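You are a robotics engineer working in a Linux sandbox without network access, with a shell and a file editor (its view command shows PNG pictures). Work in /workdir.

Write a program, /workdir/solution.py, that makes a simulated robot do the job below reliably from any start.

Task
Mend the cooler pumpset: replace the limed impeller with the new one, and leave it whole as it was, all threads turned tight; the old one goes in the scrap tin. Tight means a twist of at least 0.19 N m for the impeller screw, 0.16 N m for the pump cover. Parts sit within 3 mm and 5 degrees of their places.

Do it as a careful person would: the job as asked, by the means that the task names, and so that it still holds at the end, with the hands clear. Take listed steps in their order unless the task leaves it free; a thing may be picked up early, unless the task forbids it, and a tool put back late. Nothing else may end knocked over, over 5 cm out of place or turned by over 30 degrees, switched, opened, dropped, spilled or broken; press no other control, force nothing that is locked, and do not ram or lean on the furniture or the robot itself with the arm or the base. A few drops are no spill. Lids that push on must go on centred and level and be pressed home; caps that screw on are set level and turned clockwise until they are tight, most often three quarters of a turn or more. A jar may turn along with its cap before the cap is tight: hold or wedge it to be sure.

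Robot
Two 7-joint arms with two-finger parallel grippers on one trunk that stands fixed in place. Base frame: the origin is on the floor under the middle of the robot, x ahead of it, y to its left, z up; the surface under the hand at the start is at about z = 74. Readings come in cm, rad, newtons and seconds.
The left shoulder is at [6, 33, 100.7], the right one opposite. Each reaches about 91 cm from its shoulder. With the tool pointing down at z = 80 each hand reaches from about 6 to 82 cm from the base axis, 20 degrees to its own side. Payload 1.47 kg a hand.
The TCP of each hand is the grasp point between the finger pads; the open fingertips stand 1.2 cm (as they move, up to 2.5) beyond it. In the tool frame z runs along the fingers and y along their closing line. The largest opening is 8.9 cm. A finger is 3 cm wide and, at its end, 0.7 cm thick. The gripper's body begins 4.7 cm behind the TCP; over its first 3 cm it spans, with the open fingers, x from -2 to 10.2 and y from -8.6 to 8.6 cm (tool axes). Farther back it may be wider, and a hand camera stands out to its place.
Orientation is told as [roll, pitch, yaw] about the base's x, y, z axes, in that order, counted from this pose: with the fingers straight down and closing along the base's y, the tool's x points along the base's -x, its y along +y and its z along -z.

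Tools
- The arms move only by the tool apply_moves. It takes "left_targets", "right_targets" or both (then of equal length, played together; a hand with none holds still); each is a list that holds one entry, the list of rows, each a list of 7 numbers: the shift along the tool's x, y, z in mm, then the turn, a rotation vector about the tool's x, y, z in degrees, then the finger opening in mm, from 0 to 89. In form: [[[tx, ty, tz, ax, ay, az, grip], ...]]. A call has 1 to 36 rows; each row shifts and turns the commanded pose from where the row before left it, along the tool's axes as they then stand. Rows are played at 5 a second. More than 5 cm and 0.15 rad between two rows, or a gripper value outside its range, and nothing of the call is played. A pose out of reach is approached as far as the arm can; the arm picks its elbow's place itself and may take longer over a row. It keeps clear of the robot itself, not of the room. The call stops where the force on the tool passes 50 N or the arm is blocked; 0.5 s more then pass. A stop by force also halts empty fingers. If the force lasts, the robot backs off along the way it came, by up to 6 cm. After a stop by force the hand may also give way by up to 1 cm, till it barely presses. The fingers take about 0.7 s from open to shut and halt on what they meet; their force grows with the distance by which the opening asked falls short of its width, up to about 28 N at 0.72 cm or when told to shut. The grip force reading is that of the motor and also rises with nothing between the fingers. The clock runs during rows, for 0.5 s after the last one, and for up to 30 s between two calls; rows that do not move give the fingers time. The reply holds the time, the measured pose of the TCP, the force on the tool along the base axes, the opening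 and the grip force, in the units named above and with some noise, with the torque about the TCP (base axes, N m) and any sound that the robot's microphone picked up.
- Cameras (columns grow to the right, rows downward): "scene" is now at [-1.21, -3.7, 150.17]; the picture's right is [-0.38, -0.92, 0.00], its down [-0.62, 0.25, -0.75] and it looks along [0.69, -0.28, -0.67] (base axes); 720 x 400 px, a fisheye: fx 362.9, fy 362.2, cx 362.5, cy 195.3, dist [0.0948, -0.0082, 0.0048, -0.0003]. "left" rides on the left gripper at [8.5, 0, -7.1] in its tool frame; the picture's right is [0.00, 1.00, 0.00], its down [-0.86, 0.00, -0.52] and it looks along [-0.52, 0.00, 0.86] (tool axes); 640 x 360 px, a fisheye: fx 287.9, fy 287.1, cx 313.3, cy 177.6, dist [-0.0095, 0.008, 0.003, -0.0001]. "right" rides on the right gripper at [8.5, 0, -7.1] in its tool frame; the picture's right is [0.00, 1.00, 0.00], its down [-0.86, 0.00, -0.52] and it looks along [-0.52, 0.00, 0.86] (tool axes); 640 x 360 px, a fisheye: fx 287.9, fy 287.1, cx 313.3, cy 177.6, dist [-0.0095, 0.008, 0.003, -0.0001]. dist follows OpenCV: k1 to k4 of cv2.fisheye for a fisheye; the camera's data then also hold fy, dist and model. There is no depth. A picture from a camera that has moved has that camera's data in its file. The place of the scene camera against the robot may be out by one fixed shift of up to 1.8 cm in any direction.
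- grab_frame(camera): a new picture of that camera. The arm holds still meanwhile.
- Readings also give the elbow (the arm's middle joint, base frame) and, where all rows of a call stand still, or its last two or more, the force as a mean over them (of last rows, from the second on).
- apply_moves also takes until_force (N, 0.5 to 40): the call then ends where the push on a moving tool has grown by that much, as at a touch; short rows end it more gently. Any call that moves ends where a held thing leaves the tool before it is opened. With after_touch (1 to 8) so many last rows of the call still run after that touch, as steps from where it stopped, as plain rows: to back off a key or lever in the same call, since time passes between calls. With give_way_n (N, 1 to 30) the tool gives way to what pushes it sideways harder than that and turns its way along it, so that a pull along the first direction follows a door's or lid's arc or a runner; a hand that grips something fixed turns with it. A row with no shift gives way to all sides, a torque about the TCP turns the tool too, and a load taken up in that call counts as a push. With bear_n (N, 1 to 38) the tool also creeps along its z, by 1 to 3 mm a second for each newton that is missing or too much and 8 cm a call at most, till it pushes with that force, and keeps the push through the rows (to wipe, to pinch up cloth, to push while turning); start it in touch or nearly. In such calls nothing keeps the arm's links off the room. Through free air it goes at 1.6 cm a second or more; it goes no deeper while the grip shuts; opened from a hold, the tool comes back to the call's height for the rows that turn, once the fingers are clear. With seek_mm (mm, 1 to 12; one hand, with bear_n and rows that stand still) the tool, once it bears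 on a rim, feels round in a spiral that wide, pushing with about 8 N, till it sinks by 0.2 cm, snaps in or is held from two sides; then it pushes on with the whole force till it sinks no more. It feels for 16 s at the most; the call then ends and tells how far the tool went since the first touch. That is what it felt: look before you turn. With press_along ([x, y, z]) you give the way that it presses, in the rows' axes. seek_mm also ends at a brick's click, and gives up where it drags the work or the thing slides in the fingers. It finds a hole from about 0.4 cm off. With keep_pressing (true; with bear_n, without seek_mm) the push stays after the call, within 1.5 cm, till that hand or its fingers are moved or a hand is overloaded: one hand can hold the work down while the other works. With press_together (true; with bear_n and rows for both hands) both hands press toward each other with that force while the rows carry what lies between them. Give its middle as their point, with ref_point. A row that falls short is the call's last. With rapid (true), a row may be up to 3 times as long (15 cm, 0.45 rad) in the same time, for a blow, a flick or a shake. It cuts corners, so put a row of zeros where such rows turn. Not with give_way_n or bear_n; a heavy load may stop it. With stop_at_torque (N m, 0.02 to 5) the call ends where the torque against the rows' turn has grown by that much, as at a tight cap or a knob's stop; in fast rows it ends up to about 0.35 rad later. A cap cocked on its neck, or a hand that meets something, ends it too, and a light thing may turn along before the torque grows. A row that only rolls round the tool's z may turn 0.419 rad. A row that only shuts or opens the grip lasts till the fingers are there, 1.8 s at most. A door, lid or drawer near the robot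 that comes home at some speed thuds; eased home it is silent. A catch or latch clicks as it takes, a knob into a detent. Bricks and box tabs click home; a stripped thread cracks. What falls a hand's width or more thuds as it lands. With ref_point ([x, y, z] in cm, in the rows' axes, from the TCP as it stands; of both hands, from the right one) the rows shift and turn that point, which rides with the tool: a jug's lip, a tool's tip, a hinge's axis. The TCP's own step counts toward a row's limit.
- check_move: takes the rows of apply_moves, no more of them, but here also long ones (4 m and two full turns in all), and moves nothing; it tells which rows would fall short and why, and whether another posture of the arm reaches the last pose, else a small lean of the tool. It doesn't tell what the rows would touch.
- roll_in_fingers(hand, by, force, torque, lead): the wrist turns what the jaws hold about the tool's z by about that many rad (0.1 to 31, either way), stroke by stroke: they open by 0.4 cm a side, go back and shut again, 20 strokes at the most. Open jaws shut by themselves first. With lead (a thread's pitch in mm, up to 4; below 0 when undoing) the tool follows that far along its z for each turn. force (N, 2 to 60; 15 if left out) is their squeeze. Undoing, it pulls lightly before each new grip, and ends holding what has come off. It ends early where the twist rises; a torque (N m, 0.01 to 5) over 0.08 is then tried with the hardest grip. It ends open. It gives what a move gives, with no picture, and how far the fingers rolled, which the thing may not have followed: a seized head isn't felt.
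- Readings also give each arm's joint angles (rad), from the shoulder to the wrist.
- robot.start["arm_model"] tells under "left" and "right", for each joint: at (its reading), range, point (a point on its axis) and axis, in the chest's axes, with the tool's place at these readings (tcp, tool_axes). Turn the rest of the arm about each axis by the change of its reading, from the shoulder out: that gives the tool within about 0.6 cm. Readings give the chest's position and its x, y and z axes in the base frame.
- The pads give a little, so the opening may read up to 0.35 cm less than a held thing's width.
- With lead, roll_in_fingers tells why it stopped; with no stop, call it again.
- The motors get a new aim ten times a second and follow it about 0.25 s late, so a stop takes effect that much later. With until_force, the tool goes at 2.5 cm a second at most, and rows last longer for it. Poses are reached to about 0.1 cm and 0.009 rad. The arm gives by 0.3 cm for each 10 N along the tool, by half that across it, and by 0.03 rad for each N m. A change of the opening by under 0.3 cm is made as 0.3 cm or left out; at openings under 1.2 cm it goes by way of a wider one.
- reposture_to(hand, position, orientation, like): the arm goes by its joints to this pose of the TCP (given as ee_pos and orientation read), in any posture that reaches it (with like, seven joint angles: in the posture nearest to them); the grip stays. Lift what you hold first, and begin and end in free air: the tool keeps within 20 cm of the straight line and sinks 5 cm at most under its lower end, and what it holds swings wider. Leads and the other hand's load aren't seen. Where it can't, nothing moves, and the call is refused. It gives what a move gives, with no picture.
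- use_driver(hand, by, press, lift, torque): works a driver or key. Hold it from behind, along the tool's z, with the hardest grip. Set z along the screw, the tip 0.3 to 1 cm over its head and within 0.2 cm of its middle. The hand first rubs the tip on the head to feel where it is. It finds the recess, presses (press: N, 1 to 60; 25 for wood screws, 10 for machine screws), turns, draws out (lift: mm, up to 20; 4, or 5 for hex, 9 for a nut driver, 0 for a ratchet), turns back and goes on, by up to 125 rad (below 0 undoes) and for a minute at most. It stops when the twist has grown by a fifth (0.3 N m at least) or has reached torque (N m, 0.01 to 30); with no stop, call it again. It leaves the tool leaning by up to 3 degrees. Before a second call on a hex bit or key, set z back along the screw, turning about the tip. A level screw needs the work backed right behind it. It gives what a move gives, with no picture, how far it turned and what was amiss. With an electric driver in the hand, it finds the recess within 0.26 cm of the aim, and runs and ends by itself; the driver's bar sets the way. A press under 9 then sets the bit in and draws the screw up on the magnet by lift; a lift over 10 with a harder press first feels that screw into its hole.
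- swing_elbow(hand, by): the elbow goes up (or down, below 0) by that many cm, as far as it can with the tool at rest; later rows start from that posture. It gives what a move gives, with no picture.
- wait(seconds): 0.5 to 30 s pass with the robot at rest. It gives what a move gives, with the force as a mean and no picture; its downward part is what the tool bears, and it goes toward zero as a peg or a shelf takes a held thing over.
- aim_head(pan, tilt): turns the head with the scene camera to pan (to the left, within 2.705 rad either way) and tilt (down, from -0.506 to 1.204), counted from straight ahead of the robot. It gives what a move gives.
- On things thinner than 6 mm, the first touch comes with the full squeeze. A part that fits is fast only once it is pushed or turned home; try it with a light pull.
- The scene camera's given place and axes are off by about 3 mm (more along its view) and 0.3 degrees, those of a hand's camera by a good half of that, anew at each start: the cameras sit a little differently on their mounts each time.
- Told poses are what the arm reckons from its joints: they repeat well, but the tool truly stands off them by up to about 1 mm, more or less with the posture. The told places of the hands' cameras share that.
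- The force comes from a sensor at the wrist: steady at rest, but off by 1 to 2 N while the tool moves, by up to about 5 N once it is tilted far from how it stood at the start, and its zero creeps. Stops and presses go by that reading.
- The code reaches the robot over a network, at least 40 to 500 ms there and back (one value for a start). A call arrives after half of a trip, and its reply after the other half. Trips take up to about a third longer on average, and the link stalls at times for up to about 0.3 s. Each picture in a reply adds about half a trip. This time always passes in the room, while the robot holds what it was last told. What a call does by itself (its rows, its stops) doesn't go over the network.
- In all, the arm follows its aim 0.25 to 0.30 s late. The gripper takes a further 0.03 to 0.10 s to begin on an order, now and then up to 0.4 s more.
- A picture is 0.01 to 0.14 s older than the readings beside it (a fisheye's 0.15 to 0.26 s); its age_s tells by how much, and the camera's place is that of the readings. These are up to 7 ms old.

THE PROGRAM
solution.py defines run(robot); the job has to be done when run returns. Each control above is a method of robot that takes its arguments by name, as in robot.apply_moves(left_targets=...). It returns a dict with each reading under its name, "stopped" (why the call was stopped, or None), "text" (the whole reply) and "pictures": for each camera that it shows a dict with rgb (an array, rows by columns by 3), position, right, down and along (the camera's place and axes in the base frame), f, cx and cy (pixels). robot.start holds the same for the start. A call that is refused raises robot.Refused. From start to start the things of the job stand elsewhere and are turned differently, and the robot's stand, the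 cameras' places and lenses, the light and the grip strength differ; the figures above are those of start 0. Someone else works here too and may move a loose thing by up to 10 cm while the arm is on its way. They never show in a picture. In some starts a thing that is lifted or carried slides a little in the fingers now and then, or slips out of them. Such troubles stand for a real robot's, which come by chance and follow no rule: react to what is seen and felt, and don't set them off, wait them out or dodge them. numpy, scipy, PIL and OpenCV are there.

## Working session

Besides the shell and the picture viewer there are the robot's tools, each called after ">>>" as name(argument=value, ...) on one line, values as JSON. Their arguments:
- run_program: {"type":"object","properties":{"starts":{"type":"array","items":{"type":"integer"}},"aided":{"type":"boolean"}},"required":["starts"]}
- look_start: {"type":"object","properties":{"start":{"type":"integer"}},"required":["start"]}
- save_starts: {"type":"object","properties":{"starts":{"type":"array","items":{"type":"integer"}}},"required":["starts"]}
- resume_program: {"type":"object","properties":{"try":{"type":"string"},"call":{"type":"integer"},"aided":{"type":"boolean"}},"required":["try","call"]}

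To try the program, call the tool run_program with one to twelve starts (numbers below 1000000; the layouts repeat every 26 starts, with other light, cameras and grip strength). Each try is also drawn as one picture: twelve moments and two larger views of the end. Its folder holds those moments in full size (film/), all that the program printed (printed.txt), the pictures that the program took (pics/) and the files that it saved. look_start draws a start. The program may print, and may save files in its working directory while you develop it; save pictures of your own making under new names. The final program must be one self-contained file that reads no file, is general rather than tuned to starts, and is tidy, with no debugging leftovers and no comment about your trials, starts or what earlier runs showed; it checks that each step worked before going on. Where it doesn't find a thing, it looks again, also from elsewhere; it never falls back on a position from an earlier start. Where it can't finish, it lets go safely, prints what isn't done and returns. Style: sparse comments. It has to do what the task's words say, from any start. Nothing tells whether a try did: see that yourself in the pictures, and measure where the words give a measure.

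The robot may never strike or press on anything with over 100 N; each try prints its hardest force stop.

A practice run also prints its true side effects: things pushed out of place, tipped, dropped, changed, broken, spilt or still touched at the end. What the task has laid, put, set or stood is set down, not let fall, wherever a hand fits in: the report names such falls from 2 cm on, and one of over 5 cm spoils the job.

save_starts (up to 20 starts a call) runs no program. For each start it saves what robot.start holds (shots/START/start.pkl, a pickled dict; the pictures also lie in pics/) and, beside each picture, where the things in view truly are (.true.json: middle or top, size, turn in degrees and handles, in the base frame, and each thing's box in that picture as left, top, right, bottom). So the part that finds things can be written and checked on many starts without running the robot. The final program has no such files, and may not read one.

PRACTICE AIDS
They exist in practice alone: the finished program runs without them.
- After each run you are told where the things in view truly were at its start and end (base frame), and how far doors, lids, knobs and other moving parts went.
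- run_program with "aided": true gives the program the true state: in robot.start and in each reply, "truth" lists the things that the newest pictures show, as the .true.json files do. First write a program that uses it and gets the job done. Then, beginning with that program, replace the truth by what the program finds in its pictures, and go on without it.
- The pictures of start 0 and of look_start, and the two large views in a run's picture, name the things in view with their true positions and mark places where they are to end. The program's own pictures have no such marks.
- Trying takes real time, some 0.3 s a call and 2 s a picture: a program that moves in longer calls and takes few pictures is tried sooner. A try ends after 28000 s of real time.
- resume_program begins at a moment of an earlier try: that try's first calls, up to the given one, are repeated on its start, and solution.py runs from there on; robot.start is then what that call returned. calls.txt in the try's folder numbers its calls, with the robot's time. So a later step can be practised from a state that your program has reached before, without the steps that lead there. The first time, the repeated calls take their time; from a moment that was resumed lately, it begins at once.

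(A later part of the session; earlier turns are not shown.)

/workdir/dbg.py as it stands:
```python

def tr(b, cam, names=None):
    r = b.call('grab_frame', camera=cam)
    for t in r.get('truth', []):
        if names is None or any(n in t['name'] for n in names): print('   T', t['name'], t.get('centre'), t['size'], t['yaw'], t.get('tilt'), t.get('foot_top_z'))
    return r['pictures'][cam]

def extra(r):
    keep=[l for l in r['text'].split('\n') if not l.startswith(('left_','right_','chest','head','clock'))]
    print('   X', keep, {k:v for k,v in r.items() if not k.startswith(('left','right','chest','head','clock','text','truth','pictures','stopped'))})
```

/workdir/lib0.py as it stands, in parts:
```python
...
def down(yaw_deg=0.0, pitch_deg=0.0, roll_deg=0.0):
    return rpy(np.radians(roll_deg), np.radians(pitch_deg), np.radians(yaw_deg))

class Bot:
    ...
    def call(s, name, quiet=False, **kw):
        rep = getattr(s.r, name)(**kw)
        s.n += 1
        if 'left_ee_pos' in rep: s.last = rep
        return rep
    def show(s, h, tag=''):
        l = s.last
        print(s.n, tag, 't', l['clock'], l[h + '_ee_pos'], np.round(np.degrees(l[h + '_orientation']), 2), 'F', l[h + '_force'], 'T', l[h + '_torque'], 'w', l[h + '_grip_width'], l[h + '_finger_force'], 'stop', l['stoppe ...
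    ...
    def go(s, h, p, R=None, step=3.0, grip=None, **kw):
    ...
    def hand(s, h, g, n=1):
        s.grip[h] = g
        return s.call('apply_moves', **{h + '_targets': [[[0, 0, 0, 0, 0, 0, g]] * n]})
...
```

```bash
cd /workdir; cut -c1-200 runs/011_start0/printed.txt | head -24; tail -2 runs/011_start0/calls.txt
```

```text
3  t 615.9 [43.85, -18.98, 78.08] [-0.11 -0.11  0.11] F [-0.4, 0.4, -0.6] T [-0.06, -0.04, 0.02] w 3.49 0.0 stop None
4 grip t 617.2 [43.85, -18.99, 78.08] [-0.11 -0.11  0.  ] F [-0.4, 0.4, -0.6] T [-0.07, -0.03, 0.01] w 1.81 28.4 stop None
   T new impeller [43.8, -19.0, 75.4] [3.7, 3.7, 2.8] -115.0 0 [74.0, 76.8]
9  t 624.1 [64.97, -5.05, 96.08] [ 0.17 -0.11  0.11] F [-0.5, 0.2, -0.8] T [-0.05, -0.05, 0.0] w 1.81 28.0 stop None
   T new impeller [64.9, -5.0, 93.4] [3.7, 3.7, 2.8] -115.0 0 [92.0, 94.8]
11 on t 629.8 [65.01, -5.01, 93.0] [ 0.17 -0.11  0.11] F [-0.5, 0.3, -0.2] T [-0.07, -0.03, 0.01] w 1.81 27.6 stop stopped in row 24 (right hand): the force on the tool changed by as much as was asked
   T new impeller [65.0, -5.0, 90.3] [3.7, 3.7, 2.8] -115.0 0 [88.9, 91.7]
   T new impeller [65.0, -5.0, 90.3] [3.7, 3.7, 2.8] -115.0 0 [88.9, 91.7]
20  t 640.9 [69.05, -26.01, 81.7] [  0.11  -0.11 -90.18] F [-0.5, 0.4, -0.6] T [-0.06, -0.05, 0.0] w 2.0 0.1 stop None
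21 grip t 642.0 [69.05, -26.01, 81.7] [  0.11  -0.11 -90.01] F [-0.5, 0.4, -0.5] T [-0.06, -0.06, 0.0] w 0.88 28.1 stop None
26  t 651.0 [64.98, -4.98, 95.84] [ 0.29 -0.11  0.  ] F [-0.4, 0.3, -0.6] T [-0.05, -0.04, 0.01] w 0.88 28.2 stop None
   T impeller screw [65.0, -5.0, 92.8] [1.6, 1.6, 1.6] 53.0 0 [92.0, 93.7]
28 in t 655.7 [65.03, -4.98, 94.9] [ 0.17 -0.11  0.  ] F [0.0, 0.2, -0.6] T [-0.06, -0.03, 0.0] w 0.88 28.3 stop stopped in row 19 (right hand): the force on the tool changed by as much as was asked; 
   T impeller screw [65.0, -5.0, 91.9] [1.6, 1.6, 1.6] 55.0 0 [91.1, 92.7]
30 roll t 674.1 [65.01, -4.97, 94.83] [   0.     -0.4  -179.79] F [-0.2, 0.3, -0.6] T [-0.04, -0.01, 0.0] w 1.48 0.1 stop None
   X ['fingers rolled: 6.283', 'strokes: 3'] {'fingers rolled': 6.283, 'strokes': 3}
   T new impeller [65.0, -5.0, 90.3] [3.7, 3.7, 2.8] -115.0 0 [88.9, 91.7]
   T impeller screw [65.0, -5.0, 91.8] [1.6, 1.6, 1.6] 59.0 0 [91.0, 92.6]
32 roll t 701.5 [64.91, -4.92, 94.76] [   0.52   -0.29 -179.79] F [-0.1, 0.1, -0.6] T [-0.02, 0.0, -0.01] w 1.48 0.1 stop None
   X ['fingers rolled: 6.283', 'strokes: 4'] {'fingers rolled': 6.283, 'strokes': 4}
   T new impeller [65.0, -5.0, 90.3] [3.7, 3.7, 2.8] -115.0 0 [88.9, 91.7]
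   T impeller screw [65.0, -5.0, 91.7] [1.6, 1.6, 1.6] 61.0 0 [90.9, 92.5]
34 roll t 735.5 [65.02, -5.03, 94.57] [ 0.8   0.4  56.61] F [-0.4, 0.2, -0.8] T [-0.06, -0.03, 0.01] w 1.48 0.0 stop None
   X ['fingers rolled: 6.283', 'strokes: 5'] {'fingers rolled': 6.283, 'strokes': 5}
270 849.1 s roll_in_fingers
271 849.3 s grab_frame
```

```bash
cd /workdir; cat >> lib0.py <<'E'

def yaw_of(R):
    return np.degrees(np.arctan2(-R[1, 0], -R[0, 0]))
E
cat > main1.py <<'E'

def spin(b,h,deg):
    n=int(np.ceil(abs(deg)/20))
    return b.call('apply_moves', **{h+'_targets':[[[0,0,0,0,0,deg/n,b.grip[h]]]*n]})

def run(robot):
    b = Bot(robot)
    h='right'
    b.go(h, [65, -5, 99], grip=55); print(b.last['right_joint angles'])
    spin(b,h,-200); print(b.last['right_joint angles'])
    b.go(h, [65, -25, 100], down(0), grip=55)
    b.go(h, [69, -32, 88], down(0))
    b.go(h, [69, -32, 82], down(0), step=1); b.hand(h,55); b.show(h)
    b.hand(h, 0); b.show(h,'grip')
    b.go(h, [69, -32, 90], down(0), step=1)
    b.go(h, [65, -22, 102], down(0))
    b.go(h, [65, -5, 102], down(0))
    b.go(h, [65, -5, 100], down(0), step=0.5); b.show(h); tr(b,h,['impeller screw'])
    r=b.call('use_driver', hand=h, by=6, press=10, lift=4, torque=0.25); b.show(h,'drv'); extra(r); tr(b,h,['impeller screw','new'])
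    b.hand(h,0,3); b.show(h,'rest')
    for i in range(25):
        r=b.call('apply_moves', right_targets=[[[0,0,0,0,0,2,0]]*2+[[0,0,0,0,0,0,0]]*2], bear_n=12, keep_pressing=True); b.show(h,'turn'); 
        if i%5==4: tr(b,h,['impeller screw']); extra(r)
        elif 'sound' in r['text'] or 'crack' in r['text']: extra(r)
E
cat lib0.py dbg.py main1.py > solution.py
```

```text
(no output)
```

>>> resume_program(try="011_start0", call=271, aided=true)

```text
start 0: the program ran to its end; ended at 930 s after 45 calls; force stops 0; side effects: kpump driver is still touched; picture: runs/012_start0/film.png
truly, at the start (base frame, cm): new impeller middle [43.8, -19.0, 75.4], turned -116.0 degrees; pump cover middle [65.0, -5.0, 90.6], turned -90.0 degrees; pump strainer middle [65.0, -5.0, 91.3], turned -90.0 degrees; kpump scrap top [58.8, 13.2, 74.4], turned -75.0 degrees
truly, at the end (base frame, cm): new impeller middle [65.0, -5.0, 90.3], turned -152.0 degrees; impeller screw middle [65.0, -5.0, 91.4], turned -21.0 degrees; pump cover middle [52.1, -26.0, 75.9], turned -104.0 degrees; pump strainer middle [50.0, -35.0, 77.8], turned -89.0 degrees; limed impeller middle [59.0, 13.2, 75.8], turned -90.0 degrees; kpump scrap top [58.8, 13.2, 74.4], turned -75.0 degrees; stubby screwdriver middle [65.3, -5.1, 96.7], turned -35.0 degrees; scrap tin middle [58.8, 13.2, 75.6], turned -75.0 degrees; leaflet middle [96.0, 19.2, 87.3], turned -86.0 degrees
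.0, 91.4] [1.6, 1.6, 1.6] 27.0 0 [90.6, 92.2]
   X ["right joints allow a turn about the tool's z of: [4.538, -1.92]"] {}
28 turn t 908.1 [65.1, -5.06, 99.09] [  0.52   0.69 -81.3 ] F [-2.8, -1.8, 10.9] T [-0.21, 0.07, 0.53] w 3.08 26.6 stop None
29 turn t 909.6 [65.09, -5.04, 99.08] [  0.57   0.63 -85.31] F [-2.8, -1.7, 10.8] T [-0.21, 0.05, 0.51] w 3.08 26.9 stop None
30 turn t 911.1 [65.11, -5.05, 99.08] [  0.4    0.69 -89.21] F [-3.2, -1.9, 11.0] T [-0.2, 0.05, 0.57] w 3.08 27.6 stop None
31 turn t 912.5 [65.07, -5.02, 99.08] [  0.8    0.57 -92.99] F [-2.0, -1.6, 12.3] T [-0.18, 0.03, 0.56] w 3.08 27.4 stop None
32 turn t 914.0 [65.13, -5.02, 99.06] [  0.29   0.69 -96.89] F [-2.1, -2.1, 10.7] T [-0.23, -0.01, 0.62] w 3.08 27.5 stop None
   T impeller screw [65.0, -5.0, 91.4] [1.6, 1.6, 1.6] 9.0 0 [90.6, 92.2]
   X ["right joints allow a turn about the tool's z of: [4.189, -2.269]"] {}
34 turn t 915.8 [65.09, -5.0, 99.06] [   0.57    0.69 -100.78] F [-1.5, -2.0, 11.7] T [-0.22, -0.01, 0.7] w 3.08 27.9 stop None
35 turn t 917.2 [65.13, -5.01, 99.06] [   0.29    0.69 -104.79] F [-2.3, -1.5, 12.0] T [-0.2, 0.04, 0.72] w 3.12 27.3 stop None
36 turn t 918.7 [65.1, -5.0, 99.05] [   0.46    0.8  -108.69] F [-1.7, -1.8, 11.9] T [-0.21, 0.01, 0.8] w 3.12 27.4 stop None
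37 turn t 920.2 [65.14, -5.01, 99.05] [   0.17    0.8  -112.7 ] F [-2.4, -1.8, 12.0] T [-0.21, 0.0, 0.84] w 3.12 28.1 stop None
38 turn t 921.7 [65.11, -5.01, 99.05] [   0.29    0.97 -116.6 ] F [-1.0, -1.4, 11.6] T [-0.15, -0.06, 0.81] w 3.12 28.1 stop None
   T impeller screw [65.0, -5.0, 91.4] [1.6, 1.6, 1.6] -10.0 0 [90.6, 92.2]
   X ["right joints allow a turn about the tool's z of: [3.84, -2.618]"] {}
40 turn t 923.4 [65.09, -5.0, 99.04] [   0.52    1.2  -120.61] F [-0.5, -1.3, 11.3] T [-0.2, -0.07, 0.9] w 3.16 27.6 stop None
41 turn t 924.9 [65.09, -4.97, 99.02] [   0.23    0.8  -124.5 ] F [-1.5, -0.9, 10.5] T [-0.11, -0.02, 0.89] w 3.21 28.0 stop None
42 turn t 926.3 [65.1, -4.94, 99.0] [ 1.100e-01  9.200e-01 -1.284e+02] F [-0.9, -0.9, 10.4] T [-0.09, -0.11, 0.87] w 3.23 28.0 stop None
43 turn t 927.8 [65.11, -4.91, 98.98] [   0.17    0.92 -132.41] F [-0.8, -1.2, 11.5] T [-0.13, -0.09, 0.81] w 3.28 28.3 stop None
44 turn t 929.3 [65.07, -4.9, 98.95] [   0.23    1.09 -136.48] F [-0.4, -0.6, 10.3] T [-0.11, -0.09, 0.77] w 3.36 28.0 stop None
   T impeller screw [65.0, -5.0, 91.4] [1.6, 1.6, 1.6] -21.0 0 [90.6, 92.2]
   X ["right joints allow a turn about the tool's z of: [3.491, -2.967]"] {}
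```

```bash
cd /workdir; cut -c1-200 runs/012_start0/printed.txt | head -34; grep use_dr runs/012_start0/calls.txt
```

```text
[0.464, 0.723, -0.051, 0.939, 0.045, 1.499, 1.176]
[0.182, 0.763, 0.499, 0.942, -0.321, 1.517, -2.159]
6  t 859.8 [68.93, -31.99, 81.94] [-0.17 -0.23  0.11] F [-0.5, 0.1, -0.8] T [-0.02, -0.04, 0.01] w 5.45 0.0 stop None
7 grip t 861.6 [68.93, -31.99, 81.95] [-0.29 -0.34  0.11] F [-0.5, 0.1, -0.8] T [-0.02, -0.04, 0.02] w 3.12 27.6 stop None
11  t 869.5 [64.97, -4.92, 99.97] [0.11 0.29 0.11] F [-0.7, 0.3, -1.7] T [-0.04, -0.09, 0.01] w 3.12 27.8 stop None
   T impeller screw [65.0, -5.0, 91.4] [1.6, 1.6, 1.6] 85.0 0 [90.6, 92.2]
13 drv t 889.9 [65.0, -5.05, 99.13] [  0.57   0.52 -37.93] F [-1.1, 0.0, 0.1] T [-0.01, -0.03, 0.01] w 3.12 27.7 stop the twist has grown
   X ['turned: 0.332', 'stopped: the twist has grown'] {'turned': 0.332}
   T new impeller [65.0, -5.0, 90.3] [3.7, 3.7, 2.8] -116.0 0 [88.9, 91.7]
   T impeller screw [65.0, -5.0, 91.4] [1.6, 1.6, 1.6] 55.0 0 [90.6, 92.2]
15 rest t 891.4 [65.0, -5.05, 99.13] [  0.57   0.52 -37.93] F [-0.8, 0.2, -0.8] T [-0.02, -0.08, 0.01] w 3.12 27.8 stop None
16 turn t 892.9 [65.01, -5.01, 99.13] [  0.4    0.23 -41.88] F [-3.8, -1.9, 11.5] T [-0.16, 0.12, 0.03] w 3.12 27.4 stop None
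17 turn t 894.4 [64.96, -5.04, 99.13] [  0.8    0.11 -45.72] F [-3.5, -1.6, 11.1] T [-0.19, 0.12, 0.16] w 3.12 28.3 stop None
18 turn t 895.9 [65.03, -5.08, 99.13] [  0.8    0.17 -49.68] F [-2.9, -1.8, 11.0] T [-0.15, 0.07, 0.23] w 3.12 28.0 stop None
19 turn t 897.3 [65.07, -5.06, 99.1] [  0.57   0.17 -53.4 ] F [-3.2, -2.6, 11.6] T [-0.26, 0.07, 0.29] w 3.12 28.1 stop None
20 turn t 898.8 [65.05, -5.04, 99.1] [  0.69  -0.23 -57.41] F [-2.2, -2.5, 11.0] T [-0.22, -0.02, 0.37] w 3.12 28.4 stop None
   T impeller screw [65.0, -5.0, 91.4] [1.6, 1.6, 1.6] 44.0 0 [90.6, 92.2]
   X ["right joints allow a turn about the tool's z of: [4.887, -1.571]"] {}
22 turn t 900.5 [65.02, -5.09, 99.11] [ 9.200e-01  6.000e-02 -6.131e+01] F [-2.1, -2.3, 11.0] T [-0.21, 0.03, 0.31] w 3.08 27.3 stop None
23 turn t 902.0 [65.06, -5.08, 99.11] [  0.69   0.4  -65.32] F [-3.2, -2.1, 10.8] T [-0.22, 0.08, 0.35] w 3.08 26.9 stop None
24 turn t 903.5 [65.07, -5.07, 99.11] [  0.69   0.4  -69.39] F [-3.1, -1.8, 11.7] T [-0.18, 0.12, 0.41] w 3.08 27.1 stop None
25 turn t 904.9 [65.05, -5.07, 99.1] [  1.03   0.4  -73.28] F [-2.3, -1.4, 11.1] T [-0.18, 0.04, 0.42] w 3.08 26.6 stop None
26 turn t 906.4 [65.07, -5.03, 99.09] [  0.8    0.34 -77.18] F [-2.9, -2.0, 11.8] T [-0.22, 0.1, 0.44] w 3.08 27.2 stop None
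   T impeller screw [65.0, -5.0, 91.4] [1.6, 1.6, 1.6] 27.0 0 [90.6, 92.2]
   X ["right joints allow a turn about the tool's z of: [4.538, -1.92]"] {}
28 turn t 908.1 [65.1, -5.06, 99.09] [  0.52   0.69 -81.3 ] F [-2.8, -1.8, 10.9] T [-0.21, 0.07, 0.53] w 3.08 26.6 stop None
29 turn t 909.6 [65.09, -5.04, 99.08] [  0.57   0.63 -85.31] F [-2.8, -1.7, 10.8] T [-0.21, 0.05, 0.51] w 3.08 26.9 stop None
30 turn t 911.1 [65.11, -5.05, 99.08] [  0.4    0.69 -89.21] F [-3.2, -1.9, 11.0] T [-0.2, 0.05, 0.57] w 3.08 27.6 stop None
31 turn t 912.5 [65.07, -5.02, 99.08] [  0.8    0.57 -92.99] F [-2.0, -1.6, 12.3] T [-0.18, 0.03, 0.56] w 3.08 27.4 stop None
32 turn t 914.0 [65.13, -5.02, 99.06] [  0.29   0.69 -96.89] F [-2.1, -2.1, 10.7] T [-0.23, -0.01, 0.62] w 3.08 27.5 stop None
   T impeller screw [65.0, -5.0, 91.4] [1.6, 1.6, 1.6] 9.0 0 [90.6, 92.2]
   X ["right joints allow a turn about the tool's z of: [4.189, -2.269]"] {}
34 turn t 915.8 [65.09, -5.0, 99.06] [   0.57    0.69 -100.78] F [-1.5, -2.0, 11.7] T [-0.22, -0.01, 0.7] w 3.08 27.9 stop None
35 turn t 917.2 [65.13, -5.01, 99.06] [   0.29    0.69 -104.79] F [-2.3, -1.5, 12.0] T [-0.2, 0.04, 0.72] w 3.12 27.3 stop None
147 323.4 s use_driver
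284 889.9 s use_driver
```

```bash
cd /workdir; python3 - <<'E'
s=open('/workdir/main1.py').read()
open('/workdir/dbg.py','a').write(s[:s.index('def run(')])
E
cat > main1.py <<'E'

def run(robot):
    b = Bot(robot)
    h='right'; b.grip[h]=0
    b.go(h, [65, -5, 102], step=1); b.show(h)
    b.go(h, [65, -15, 102], down(0))
    b.go(h, [69, -32, 92], down(0))
    b.go(h, [69, -32, 87], down(0)); b.go(h, [69, -32, 86.6], down(0)); b.show(h)
    b.go(h, [69, -32, 81], down(0), step=0.3, until_force=3); b.show(h,'in')
    b.hand(h,55)
    b.go(h, [69, -32, 90], down(0))
    b.go(h, [52.1, -26, 90], down(0), grip=45)
    b.go(h, [52.1, -26, 78.8], down(0)); b.hand(h,45); b.hand(h,0); b.show(h,'grip')
    b.go(h, [52.1, -26, 99], down(0))
    b.go(h, [65, -5, 99], down(0)); tr(b,h,['cover'])
    b.go(h, [65, -5, 96], down(0), step=1)
    b.go(h, [65, -5, 93], down(0), step=0.1, until_force=4); b.show(h,'on'); tr(b,h,['cover'])
    for i in range(18):
        r=b.call('apply_moves', right_targets=[[[0,0,0,0,0,15,0]]*1+[[0,0,0,0,0,0,0]]*2], bear_n=4); b.show(h,'turn')
    tr(b,h,['cover'])
    b.hand(h,42); spin(b,h,-270); b.hand(h,0); b.show(h)
    for i in range(3):
        r=b.call('roll_in_fingers', hand=h, by=6.28, force=28, lead=3, torque=0.3); b.show(h,'roll'); extra(r); tr(b,h,['cover'])
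        if r['stopped']: break
    print(b.last['right_joint angles'])
    b.hand(h,0)
    for i in range(12):
        r=b.call('apply_moves', right_targets=[[[0,0,0,0,0,3,0]]*1+[[0,0,0,0,0,0,0]]*2]); b.show(h,'turn')
    tr(b,h,['cover'])
E
cat lib0.py dbg.py main1.py > solution.py
```

```text
(no output)
```

>>> resume_program(try="012_start0", call=285, aided=true)

```text
start 0: the program ran to its end; ended at 1004 s after 58 calls; force stops 0; side effects: kpump cover is still touched; picture: runs/013_start0/film.png
truly, at the start (base frame, cm): new impeller middle [43.8, -19.0, 75.4], turned -116.0 degrees; pump cover middle [65.0, -5.0, 90.6], turned -90.0 degrees; pump strainer middle [65.0, -5.0, 91.3], turned -90.0 degrees; kpump scrap top [58.8, 13.2, 74.4], turned -75.0 degrees
truly, at the end (base frame, cm): new impeller middle [65.0, -5.0, 90.3], turned -116.0 degrees; impeller screw middle [65.0, -5.0, 91.4], turned 55.0 degrees; pump cover middle [65.0, -5.0, 90.6], turned -104.0 degrees; pump strainer middle [50.0, -35.0, 77.8], turned -89.0 degrees; limed impeller middle [59.0, 13.2, 75.8], turned -90.0 degrees; kpump scrap top [58.8, 13.2, 74.4], turned -75.0 degrees; scrap tin middle [58.8, 13.2, 75.6], turned -75.0 degrees; stubby screwdriver middle [69.0, -31.6, 79.5], turned 90.0 degrees; leaflet middle [96.0, 19.2, 87.3], turned -86.0 degrees
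0.04, 0.04] w 2.93 27.6 stop None
   T pump cover [65.0, -5.0, 91.0] [5.6, 5.6, 3.8] -14.0 0 [89.1, 92.9]
40  t 952.1 [65.05, -4.97, 93.56] [-0.11  0.11 -0.11] F [-1.5, -2.2, -0.2] T [-0.09, -0.05, 0.01] w 2.93 27.4 stop None
41 roll t 971.4 [64.98, -4.99, 93.3] [-1.7000e-01  0.0000e+00 -1.7979e+02] F [-0.9, 0.1, -0.9] T [-0.03, -0.11, 0.01] w 4.4 0.1 stop None
   X ['fingers rolled: 6.283', 'strokes: 3'] {'fingers rolled': 6.283, 'strokes': 3}
   T pump cover [65.0, -5.0, 90.7] [5.6, 5.6, 3.8] -14.0 0 [88.8, 92.6]
43 roll t 986.6 [64.99, -5.03, 93.24] [-0.23 -0.29 88.81] F [-0.8, 0.3, -1.0] T [-0.05, -0.09, 0.02] w 4.44 0.1 stop the twist at the wrist rose to the torque asked for
   X ['fingers rolled: 1.414', 'strokes: 3', 'stopped: the twist at the wrist rose to the torque asked for'] {'fingers rolled': 1.414, 'strokes': 3}
   T pump cover [65.0, -5.0, 90.6] [5.6, 5.6, 3.8] -104.0 0 [88.7, 92.5]
[0.574, 0.691, -0.211, 1.175, 0.143, 1.285, 1.962]
46 turn t 989.2 [65.0, -4.98, 93.24] [-0.17 -0.29 86.75] F [-0.1, 0.9, -0.8] T [-0.02, -0.09, 0.56] w 2.93 27.6 stop None
47 turn t 990.5 [64.99, -5.06, 93.24] [-0.11 -0.29 83.31] F [-1.2, -0.3, -0.5] T [-0.05, -0.05, 0.38] w 2.95 27.8 stop None
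48 turn t 991.8 [64.99, -5.04, 93.24] [-0.11 -0.23 80.39] F [-0.5, 0.5, -0.7] T [-0.05, -0.08, 0.43] w 3.0 27.2 stop None
49 turn t 993.1 [64.99, -5.03, 93.24] [-0.11 -0.29 77.41] F [-0.4, 0.2, -0.8] T [0.0, -0.07, 0.37] w 3.0 28.2 stop None
50 turn t 994.4 [65.0, -4.99, 93.24] [-0.11 -0.29 74.2 ] F [0.2, 0.7, -0.9] T [0.01, -0.06, 0.28] w 3.0 27.5 stop None
51 turn t 995.6 [65.0, -5.01, 93.24] [ 0.   -0.29 71.22] F [-0.9, -0.1, -0.6] T [-0.01, -0.07, 0.29] w 3.0 27.5 stop None
52 turn t 996.9 [64.99, -5.04, 93.24] [ 0.   -0.29 68.01] F [-1.0, 0.3, -0.8] T [-0.04, -0.09, 0.22] w 2.95 27.8 stop None
53 turn t 998.2 [64.99, -5.04, 93.24] [ 0.   -0.29 65.2 ] F [-1.1, -0.1, -0.7] T [-0.02, -0.07, 0.14] w 2.95 27.7 stop None
54 turn t 999.5 [65.0, -5.0, 93.24] [ 0.   -0.29 62.4 ] F [0.2, 0.7, -0.8] T [-0.03, -0.11, 0.43] w 2.93 27.8 stop None
55 turn t 1000.7 [65.02, -4.98, 93.24] [ 0.   -0.34 59.53] F [0.8, 1.1, -0.7] T [0.0, -0.07, 0.52] w 2.93 28.2 stop None
56 turn t 1002.0 [64.99, -5.04, 93.24] [ 0.   -0.4  56.61] F [-0.6, 0.2, -0.7] T [0.01, -0.08, 0.52] w 2.93 27.9 stop None
57 turn t 1003.3 [64.98, -5.04, 93.24] [ 0.   -0.4  53.51] F [-0.7, 0.2, -0.6] T [-0.05, -0.08, 0.43] w 2.95 27.9 stop None
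   T pump cover [65.0, -5.0, 90.6] [5.6, 5.6, 3.8] -104.0 0 [88.7, 92.5]
```

```bash
cd /workdir; cut -c1-160 runs/013_start0/printed.txt | head -32
```

```text
1  t 891.6 [65.04, -5.0, 101.97] [  0.46   0.52 -37.87] F [-0.6, 0.3, -1.7] T [-0.05, -0.07, 0.01] w 3.12 27.9 stop None
5  t 897.5 [68.93, -32.08, 86.59] [ 0.29  0.   -0.29] F [-0.7, -0.2, -1.9] T [0.03, -0.08, 0.02] w 3.12 28.0 stop None
6 in t 901.9 [69.02, -32.01, 81.92] [-0.11  0.11  0.29] F [-0.7, 0.2, -0.6] T [-0.03, -0.07, 0.02] w 3.12 27.3 stop stopped in row 18 (right hand): the force on
12 grip t 910.2 [52.11, -25.9, 78.85] [-0.11  0.   -0.17] F [-0.7, 0.3, -0.6] T [-0.04, -0.07, 0.02] w 2.93 27.0 stop None
   T pump cover [64.9, -5.0, 96.1] [5.6, 5.6, 3.8] -104.0 0 [94.2, 98.0]
17 on t 922.4 [65.03, -4.98, 94.18] [-0.11 -0.11  0.17] F [-0.7, -0.2, -1.0] T [-0.06, -0.06, 0.02] w 2.93 28.1 stop stopped in row 19 (right hand): the force o
   T pump cover [65.0, -5.0, 91.2] [5.6, 5.6, 3.8] -104.0 0 [89.3, 93.1]
19 turn t 923.9 [65.04, -4.99, 94.17] [ -0.06   0.11 -15.07] F [-4.4, -2.8, 5.0] T [-0.09, 0.02, 0.05] w 2.93 27.8 stop None
20 turn t 925.2 [65.03, -4.99, 94.15] [ -0.11   0.11 -30.19] F [-4.5, -2.5, 3.6] T [-0.05, -0.02, 0.05] w 2.93 27.7 stop None
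21 turn t 926.5 [65.03, -5.0, 94.14] [ -0.11   0.11 -44.98] F [-4.8, -3.0, 3.4] T [-0.1, -0.02, 0.04] w 2.93 28.1 stop None
22 turn t 927.8 [65.02, -5.0, 94.13] [ -0.11   0.   -60.05] F [-4.8, -3.0, 3.8] T [-0.07, -0.02, 0.05] w 2.93 27.9 stop None
23 turn t 929.0 [64.99, -5.0, 94.14] [ -0.11  -0.11 -74.77] F [-4.5, -3.0, 3.4] T [-0.07, -0.01, 0.05] w 2.93 28.0 stop None
24 turn t 930.3 [64.99, -5.0, 94.12] [ -0.11  -0.11 -90.18] F [-4.9, -2.7, 4.7] T [-0.07, 0.0, 0.04] w 2.93 27.6 stop None
25 turn t 931.6 [64.98, -5.0, 94.11] [   0.     -0.11 -105.02] F [-5.1, -2.7, 4.6] T [-0.09, 0.0, 0.05] w 2.93 27.9 stop None
26 turn t 932.9 [64.98, -5.0, 94.1] [   0.     -0.23 -120.09] F [-4.4, -2.6, 3.1] T [-0.07, 0.01, 0.05] w 2.93 28.1 stop None
27 turn t 934.1 [64.99, -5.0, 94.08] [   0.     0.  -135.1] F [-4.9, -2.8, 3.7] T [-0.09, 0.0, 0.05] w 2.93 28.1 stop None
28 turn t 935.4 [64.98, -5.0, 94.07] [   0.      0.   -149.89] F [-4.8, -3.1, 3.6] T [-0.07, -0.01, 0.05] w 2.93 27.8 stop None
29 turn t 936.7 [64.98, -4.99, 94.06] [   0.      0.   -165.07] F [-4.8, -2.8, 3.6] T [-0.07, -0.02, 0.05] w 2.93 27.9 stop None
30 turn t 938.0 [64.98, -4.98, 94.05] [1.1000e-01 0.0000e+00 1.7979e+02] F [-4.7, -3.1, 3.6] T [-0.07, -0.01, 0.05] w 2.93 27.8 stop None
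31 turn t 939.2 [64.98, -4.98, 94.03] [1.1000e-01 0.0000e+00 1.6478e+02] F [-4.7, -2.8, 3.6] T [-0.04, 0.01, 0.04] w 2.93 27.5 stop None
32 turn t 940.5 [64.98, -4.98, 94.01] [6.0e-02 0.0e+00 1.5e+02] F [-5.4, -2.9, 4.9] T [-0.11, 0.02, 0.04] w 2.93 28.4 stop None
33 turn t 941.8 [64.98, -4.98, 94.0] [6.0000e-02 1.1000e-01 1.3499e+02] F [-4.7, -2.8, 3.7] T [-0.08, -0.01, 0.05] w 2.93 27.4 stop None
34 turn t 943.1 [64.99, -4.98, 93.99] [1.1000e-01 1.1000e-01 1.2009e+02] F [-5.4, -3.0, 5.1] T [-0.09, 0.03, 0.05] w 2.93 27.9 stop None
35 turn t 944.4 [64.99, -4.98, 93.97] [  0.11   0.11 104.91] F [-4.8, -3.2, 3.5] T [-0.07, -0.01, 0.04] w 2.93 27.6 stop None
36 turn t 945.6 [65.0, -4.98, 93.96] [ 0.    0.11 90.13] F [-5.2, -3.1, 4.7] T [-0.08, 0.04, 0.04] w 2.93 27.6 stop None
   T pump cover [65.0, -5.0, 91.0] [5.6, 5.6, 3.8] -14.0 0 [89.1, 92.9]
40  t 952.1 [65.05, -4.97, 93.56] [-0.11  0.11 -0.11] F [-1.5, -2.2, -0.2] T [-0.09, -0.05, 0.01] w 2.93 27.4 stop None
41 roll t 971.4 [64.98, -4.99, 93.3] [-1.7000e-01  0.0000e+00 -1.7979e+02] F [-0.9, 0.1, -0.9] T [-0.03, -0.11, 0.01] w 4.4 0.1 stop None
   X ['fingers rolled: 6.283', 'strokes: 3'] {'fingers rolled': 6.283, 'strokes': 3}
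   T pump cover [65.0, -5.0, 90.7] [5.6, 5.6, 3.8] -14.0 0 [88.8, 92.6]
43 roll t 986.6 [64.99, -5.03, 93.24] [-0.23 -0.29 88.81] F [-0.8, 0.3, -1.0] T [-0.05, -0.09, 0.02] w 4.44 0.1 stop the twist at the wrist rose to the torque a
   X ['fingers rolled: 1.414', 'strokes: 3', 'stopped: the twist at the wrist rose to the torque asked for'] {'fingers rolled': 1.414, 'strokes': 3}
```

```bash
cd /workdir; cat > main1.py <<'E'

def run(robot):
    b = Bot(robot)
    h='right'
    b.hand(h,50)
    b.go(h, [65, -5, 99], step=1); spin(b,h,-290); print(b.last['right_joint angles'])
    b.go(h, [50, -35, 99], down(0))
    b.go(h, [50, -35, 82.7], down(0)); b.hand(h,50); b.hand(h,0); b.show(h,'grip')
    b.go(h, [50, -35, 103], down(0))
    b.go(h, [65, -5, 103], down(0)); tr(b,h,['strainer'])
    b.go(h, [65, -5, 99], down(0), step=1)
    b.go(h, [65, -5, 95.5], down(0), step=0.1, until_force=3); b.show(h,'on'); tr(b,h,['strainer'])
    for i in range(12):
        r=b.call('apply_moves', right_targets=[[[0,0,1.0,0,0,0,0]]*1+[[0,0,0,0,0,0,0]]*2]); b.show(h,'push'); extra(r)
    tr(b,h,['strainer'])
    for i in range(14):
        r=b.call('apply_moves', right_targets=[[[0,0,-1.0,0,0,0,0]]*1+[[0,0,0,0,0,0,0]]*2]); b.show(h,'pull')
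    tr(b,h,['strainer'])
E
cat lib0.py dbg.py main1.py > solution.py; tail -1 runs/013_start0/calls.txt
```

```text
343 1003.4 s grab_frame
```

>>> resume_program(try="013_start0", call=343, aided=true)

```text
start 0: the program ran to its end; ended at 1066 s after 41 calls; force stops 0; side effects: kpump strainer is still touched; picture: runs/014_start0/film.png
truly, at the start (base frame, cm): new impeller middle [43.8, -19.0, 75.4], turned -116.0 degrees; pump cover middle [65.0, -5.0, 90.6], turned -90.0 degrees; pump strainer middle [65.0, -5.0, 91.3], turned -90.0 degrees; kpump scrap top [58.8, 13.2, 74.4], turned -75.0 degrees
truly, at the end (base frame, cm): new impeller middle [65.0, -5.0, 90.3], turned -116.0 degrees; impeller screw middle [65.0, -5.0, 91.4], turned 55.0 degrees; pump cover middle [65.0, -5.0, 90.6], turned -104.0 degrees; pump strainer middle [65.0, -4.9, 91.6], turned -89.0 degrees; limed impeller middle [59.0, 13.2, 75.8], turned -90.0 degrees; kpump scrap top [58.8, 13.2, 74.4], turned -75.0 degrees; scrap tin middle [58.8, 13.2, 75.6], turned -75.0 degrees; stubby screwdriver middle [69.0, -31.6, 79.5], turned 90.0 degrees; leaflet middle [96.0, 19.2, 87.3], turned -86.0 degrees
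nts allow a turn about the tool's z of: [6.109, -0.175]"] {}
23 push t 1044.8 [65.03, -4.96, 96.37] [ 0.   -0.29  0.  ] F [-2.8, -1.2, 12.7] T [-0.15, 0.08, 0.02] w 2.8 28.0 stop None
   X ["right joints allow a turn about the tool's z of: [6.109, -0.175]"] {}
24 push t 1046.1 [65.06, -4.96, 96.36] [ 0.   -0.29  0.  ] F [-4.4, -1.4, 14.1] T [-0.16, 0.1, 0.02] w 2.8 27.8 stop None
   X ["right joints allow a turn about the tool's z of: [6.109, -0.175]"] {}
25 push t 1047.4 [65.05, -4.96, 96.36] [ 0.  -0.4  0. ] F [-4.0, -1.5, 15.3] T [-0.2, 0.09, 0.01] w 2.8 27.9 stop None
   X ["right joints allow a turn about the tool's z of: [6.109, -0.175]"] {}
   T pump strainer [65.1, -5.0, 91.4] [6.9, 6.9, 7.6] -89.0 0 [87.6, 95.2]
27 pull t 1048.9 [65.07, -4.96, 96.36] [ 0.   -0.29  0.  ] F [-4.6, -1.4, 14.2] T [-0.17, 0.09, 0.02] w 2.8 28.1 stop None
28 pull t 1050.2 [65.05, -4.96, 96.36] [ 0.  -0.4  0. ] F [-3.5, -1.3, 12.7] T [-0.17, 0.02, 0.01] w 2.8 28.0 stop None
29 pull t 1051.4 [65.04, -4.95, 96.36] [ 0.  -0.4  0. ] F [-2.9, -1.4, 11.4] T [-0.15, -0.02, 0.02] w 2.8 27.8 stop None
30 pull t 1052.7 [65.07, -4.96, 96.37] [ 0.   -0.29  0.  ] F [-3.5, -1.1, 10.4] T [-0.13, 0.0, 0.01] w 2.8 28.1 stop None
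31 pull t 1054.0 [65.05, -4.95, 96.37] [ 0.  -0.4  0. ] F [-2.4, -1.0, 9.0] T [-0.13, -0.07, 0.01] w 2.8 27.9 stop None
32 pull t 1055.3 [65.07, -4.96, 96.37] [ 0.   -0.17  0.  ] F [-2.8, -0.8, 8.0] T [-0.09, -0.05, 0.01] w 2.8 27.7 stop None
33 pull t 1056.5 [65.05, -4.95, 96.37] [ 0.   -0.29  0.  ] F [-1.6, -0.7, 6.4] T [-0.1, -0.12, 0.01] w 2.8 28.1 stop None
34 pull t 1057.8 [65.06, -4.96, 96.37] [ 0.   -0.17  0.  ] F [-1.9, -0.3, 5.4] T [-0.08, -0.07, 0.01] w 2.8 27.3 stop None
35 pull t 1059.1 [65.04, -4.95, 96.37] [ 0.   -0.29  0.  ] F [-0.7, -0.5, 3.9] T [-0.06, -0.13, 0.01] w 2.8 27.8 stop None
36 pull t 1060.4 [65.05, -4.95, 96.38] [ 0.   -0.11  0.  ] F [-1.0, -0.1, 2.9] T [-0.05, -0.11, 0.01] w 2.8 28.4 stop None
37 pull t 1061.6 [65.06, -4.96, 96.38] [ 0.   -0.11  0.  ] F [-0.7, 0.1, 1.9] T [-0.02, -0.1, 0.01] w 2.8 28.2 stop None
38 pull t 1062.9 [65.0, -4.96, 96.39] [0. 0. 0.] F [-0.1, 0.1, -0.2] T [-0.04, -0.08, 0.01] w 2.8 28.0 stop None
39 pull t 1064.2 [65.02, -4.95, 96.47] [0.   0.11 0.  ] F [-0.3, 0.1, -1.3] T [-0.05, -0.06, 0.01] w 2.8 27.7 stop None
40 pull t 1065.5 [65.02, -4.96, 96.55] [0.   0.11 0.  ] F [-0.4, 0.1, -1.2] T [-0.03, -0.04, 0.01] w 2.8 28.1 stop None
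   T pump strainer [65.0, -4.9, 91.6] [6.9, 6.9, 7.6] -89.0 0 [87.8, 95.4]
```

```bash
cd /workdir; grep -v 'X \["right joints allow' runs/014_start0/printed.txt | cut -c1-130 | head -24
```

```text
[0.169, 0.726, 0.497, 1.009, -0.323, 1.464, -2.255]
7 grip t 1017.8 [49.97, -35.17, 82.73] [-0.23 -0.11  0.  ] F [-0.7, 0.2, -0.5] T [-0.04, -0.07, 0.01] w 2.8 28.2 stop None
   T pump strainer [65.1, -5.0, 98.1] [6.9, 6.9, 7.6] -89.0 0 [94.3, 101.9]
12 on t 1031.8 [65.0, -4.97, 96.38] [0. 0. 0.] F [-0.5, 0.2, -0.4] T [-0.03, -0.07, 0.01] w 2.8 28.3 stop stopped in row 28 (right
   T pump strainer [65.0, -5.0, 91.4] [6.9, 6.9, 7.6] -89.0 0 [87.6, 95.2]
14 push t 1033.3 [65.01, -4.96, 96.37] [0. 0. 0.] F [-0.5, 0.3, 1.3] T [-0.06, -0.09, 0.02] w 2.8 27.8 stop None
15 push t 1034.6 [65.01, -4.97, 96.37] [0. 0. 0.] F [-0.7, 0.1, 3.0] T [-0.05, -0.05, 0.01] w 2.8 27.4 stop None
16 push t 1035.9 [65.02, -4.97, 96.37] [0. 0. 0.] F [-0.9, 0.2, 4.2] T [-0.08, -0.03, 0.01] w 2.8 27.7 stop None
17 push t 1037.2 [65.04, -4.97, 96.36] [ 0.   -0.11  0.  ] F [-1.3, -0.2, 5.4] T [-0.08, 0.0, 0.01] w 2.8 28.1 stop None
18 push t 1038.4 [65.04, -4.97, 96.36] [ 0.   -0.11  0.  ] F [-1.7, -0.2, 6.7] T [-0.1, 0.04, 0.01] w 2.8 27.9 stop None
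19 push t 1039.7 [65.05, -4.97, 96.36] [ 0.   -0.11  0.  ] F [-2.2, -0.4, 8.0] T [-0.1, 0.06, 0.01] w 2.8 27.7 stop None
20 push t 1041.0 [65.05, -4.98, 96.36] [ 0.   -0.11  0.  ] F [-2.5, -0.5, 9.3] T [-0.12, 0.09, 0.01] w 2.8 28.0 stop None
21 push t 1042.2 [65.05, -4.97, 96.36] [ 0.   -0.11  0.  ] F [-3.1, -0.7, 10.6] T [-0.13, 0.09, 0.01] w 2.8 27.8 stop None
22 push t 1043.5 [65.05, -4.97, 96.37] [ 0.   -0.17  0.  ] F [-3.5, -0.8, 11.8] T [-0.15, 0.1, 0.01] w 2.8 28.0 stop None
23 push t 1044.8 [65.03, -4.96, 96.37] [ 0.   -0.29  0.  ] F [-2.8, -1.2, 12.7] T [-0.15, 0.08, 0.02] w 2.8 28.0 stop None
24 push t 1046.1 [65.06, -4.96, 96.36] [ 0.   -0.29  0.  ] F [-4.4, -1.4, 14.1] T [-0.16, 0.1, 0.02] w 2.8 27.8 stop None
25 push t 1047.4 [65.05, -4.96, 96.36] [ 0.  -0.4  0. ] F [-4.0, -1.5, 15.3] T [-0.2, 0.09, 0.01] w 2.8 27.9 stop None
   T pump strainer [65.1, -5.0, 91.4] [6.9, 6.9, 7.6] -89.0 0 [87.6, 95.2]
27 pull t 1048.9 [65.07, -4.96, 96.36] [ 0.   -0.29  0.  ] F [-4.6, -1.4, 14.2] T [-0.17, 0.09, 0.02] w 2.8 28.1 stop None
28 pull t 1050.2 [65.05, -4.96, 96.36] [ 0.  -0.4  0. ] F [-3.5, -1.3, 12.7] T [-0.17, 0.02, 0.01] w 2.8 28.0 stop None
29 pull t 1051.4 [65.04, -4.95, 96.36] [ 0.  -0.4  0. ] F [-2.9, -1.4, 11.4] T [-0.15, -0.02, 0.02] w 2.8 27.8 stop None
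30 pull t 1052.7 [65.07, -4.96, 96.37] [ 0.   -0.29  0.  ] F [-3.5, -1.1, 10.4] T [-0.13, 0.0, 0.01] w 2.8 28.1 stop None
31 pull t 1054.0 [65.05, -4.95, 96.37] [ 0.  -0.4  0. ] F [-2.4, -1.0, 9.0] T [-0.13, -0.07, 0.01] w 2.8 27.9 stop None
32 pull t 1055.3 [65.07, -4.96, 96.37] [ 0.   -0.17  0.  ] F [-2.8, -0.8, 8.0] T [-0.09, -0.05, 0.01] w 2.8 27.7 stop None
```

```bash
cd /workdir; cat > main1.py <<'E'

def run(robot):
    b = Bot(robot)
    h='right'; b.grip[h]=0
    for f in (10,16,20,24,28,32,36):
        r=b.call('apply_moves', right_targets=[[[0,0,0,0,0,0,0]]*8], bear_n=f, keep_pressing=True); b.show(h,'push %d'%f); extra(r)
    tr(b,h,['strainer'])
    r=b.call('apply_moves', right_targets=[[[0,0,0,0,0,0,0]]*2]); b.show(h,'rest')
    for i in range(14):
        r=b.call('apply_moves', right_targets=[[[0,0,-2.0,0,0,0,0]]*1+[[0,0,0,0,0,0,0]]*2]); b.show(h,'pull')
        if r['right_force'][2]<-8: break
    tr(b,h,['strainer'])
E
cat lib0.py dbg.py main1.py > solution.py; sed -n '355,357p' runs/014_start0/calls.txt
```

```text
355 1031.8 s apply_moves
356 1032.0 s grab_frame
357 1033.3 s apply_moves
```

>>> resume_program(try="014_start0", call=356, aided=true)

```text
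start 0: the program ran to its end; ended at 1067 s after 24 calls; force stops 0; side effects: kpump strainer is still touched; picture: runs/015_start0/film.png
truly, at the start (base frame, cm): new impeller middle [43.8, -19.0, 75.4], turned -116.0 degrees; pump cover middle [65.0, -5.0, 90.6], turned -90.0 degrees; pump strainer middle [65.0, -5.0, 91.3], turned -90.0 degrees; kpump scrap top [58.8, 13.2, 74.4], turned -75.0 degrees
truly, at the end (base frame, cm): pump cover middle [65.0, -5.0, 90.6], turned -104.0 degrees; pump strainer middle [65.0, -5.0, 91.3], turned -89.0 degrees; limed impeller middle [59.0, 13.2, 75.8], turned -90.0 degrees; kpump scrap top [58.8, 13.2, 74.4], turned -75.0 degrees; scrap tin middle [58.8, 13.2, 75.6], turned -75.0 degrees; stubby screwdriver middle [69.0, -31.6, 79.5], turned 90.0 degrees; leaflet middle [96.0, 19.2, 87.3], turned -86.0 degrees
 2.8 27.8 stop None
   X ["right joints allow a turn about the tool's z of: [6.109, -0.175]", 'heard: snap'] {'heard': 'snap'}
6 push 32 t 1045.7 [65.09, -5.0, 95.94] [ 0.29 -1.09  0.11] F [-12.4, -4.9, 31.9] T [-0.26, 0.24, -0.02] w 2.8 28.2 stop None
   X ["right joints allow a turn about the tool's z of: [6.109, -0.175]"] {}
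7 push 36 t 1048.0 [65.09, -5.0, 95.92] [ 0.4 -1.2  0. ] F [-13.9, -5.3, 35.6] T [-0.3, 0.31, -0.04] w 2.8 27.6 stop None
   X ["right joints allow a turn about the tool's z of: [6.109, -0.175]"] {}
   T pump strainer [65.0, -5.0, 91.3] [6.9, 6.9, 7.6] -89.0 0 [87.5, 95.1]
9 rest t 1049.3 [65.09, -5.0, 95.92] [ 0.4 -1.2  0. ] F [-13.5, -5.3, 35.6] T [-0.29, 0.31, -0.02] w 2.8 28.1 stop None
10 pull t 1050.6 [65.09, -5.0, 95.92] [ 0.29 -1.32  0.  ] F [-12.2, -4.8, 33.5] T [-0.28, 0.37, -0.01] w 2.8 27.6 stop None
11 pull t 1051.9 [65.09, -5.0, 95.92] [ 0.29 -1.32  0.  ] F [-11.0, -4.3, 30.8] T [-0.25, 0.29, -0.01] w 2.8 28.1 stop None
12 pull t 1053.2 [65.09, -5.0, 95.92] [ 0.29 -1.2   0.  ] F [-10.3, -3.9, 28.4] T [-0.23, 0.24, -0.01] w 2.8 27.8 stop None
13 pull t 1054.4 [65.1, -5.0, 95.92] [ 0.29 -1.2   0.  ] F [-9.5, -3.6, 25.7] T [-0.21, 0.18, 0.0] w 2.8 28.3 stop None
14 pull t 1055.7 [65.1, -5.0, 95.92] [ 0.29 -1.2   0.  ] F [-8.4, -3.3, 23.1] T [-0.17, 0.15, 0.0] w 2.8 28.4 stop None
15 pull t 1057.0 [65.1, -5.0, 95.92] [ 0.29 -1.09  0.  ] F [-7.8, -3.1, 20.7] T [-0.16, 0.1, 0.0] w 2.8 28.4 stop None
16 pull t 1058.3 [65.1, -5.0, 95.92] [ 0.29 -1.09  0.  ] F [-6.8, -2.8, 18.0] T [-0.13, 0.08, 0.01] w 2.8 28.3 stop None
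17 pull t 1059.5 [65.11, -5.0, 95.92] [ 0.29 -1.03  0.  ] F [-5.8, -2.5, 15.6] T [-0.08, 0.06, 0.02] w 2.8 28.5 stop None
18 pull t 1060.8 [65.11, -5.0, 95.92] [ 0.29 -0.92  0.  ] F [-4.9, -2.2, 13.1] T [-0.04, 0.03, 0.03] w 2.8 28.3 stop None
19 pull t 1062.1 [65.11, -5.0, 95.92] [ 0.29 -0.92  0.  ] F [-4.0, -1.8, 10.5] T [-0.04, -0.01, 0.04] w 2.8 28.4 stop None
20 pull t 1063.3 [65.11, -5.0, 95.92] [ 0.29 -0.8   0.  ] F [-3.0, -1.5, 8.0] T [0.0, -0.05, 0.04] w 2.8 28.0 stop None
21 pull t 1064.6 [65.12, -5.0, 95.92] [ 0.29 -0.57  0.  ] F [-1.6, -0.9, 5.6] T [0.03, -0.09, 0.04] w 2.8 27.6 stop None
22 pull t 1065.9 [65.12, -5.0, 95.92] [ 0.17 -0.52  0.  ] F [-0.5, -0.4, 3.2] T [0.04, -0.12, 0.04] w 2.8 27.8 stop None
23 pull t 1067.2 [65.12, -5.0, 95.92] [ 0.17 -0.52  0.  ] F [1.8, -0.6, 1.3] T [0.07, -0.18, 0.02] w 2.8 28.1 stop None
   T pump strainer [65.0, -5.0, 91.3] [6.9, 6.9, 7.6] -89.0 0 [87.5, 95.1]
```

```bash
cd /workdir; cat > main1.py <<'E'

def run(robot):
    b = Bot(robot)
    h='right'; b.grip[h]=0
    az=np.radians(25); ax=np.array([-np.sin(az),np.cos(az),0])
    R=Rot.from_rotvec(-ax*np.radians(8)).as_matrix()@down(0)
    tip=np.array([65,-5,92.2+0.5])
    for i in range(2):
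        b.go(h, tip-R[:,2]*7.19, R, step=0.5); b.hand(h,0); b.show(h)
    print([ (t['name'],t.get('centre')) for t in b.last['truth']])
    r=b.call('use_driver', hand=h, by=-3, press=10, lift=4); b.show(h,'drv'); extra(r)
    print([ (t['name'],t.get('centre'),t['yaw']) for t in b.last['truth']])
    tr(b,h,['driver','impeller screw','limed'])
    r=b.call('use_driver', hand=h, by=-6.28, press=10, lift=4); b.show(h,'drv'); extra(r); tr(b,h,['driver','impeller screw','limed'])
    r=b.call('use_driver', hand=h, by=15, press=10, lift=4, torque=0.38); b.show(h,'drv'); extra(r); tr(b,h,['driver','impeller screw','limed'])
E
cat lib0.py dbg.py main1.py > solution.py
```

```text
(no output)
```

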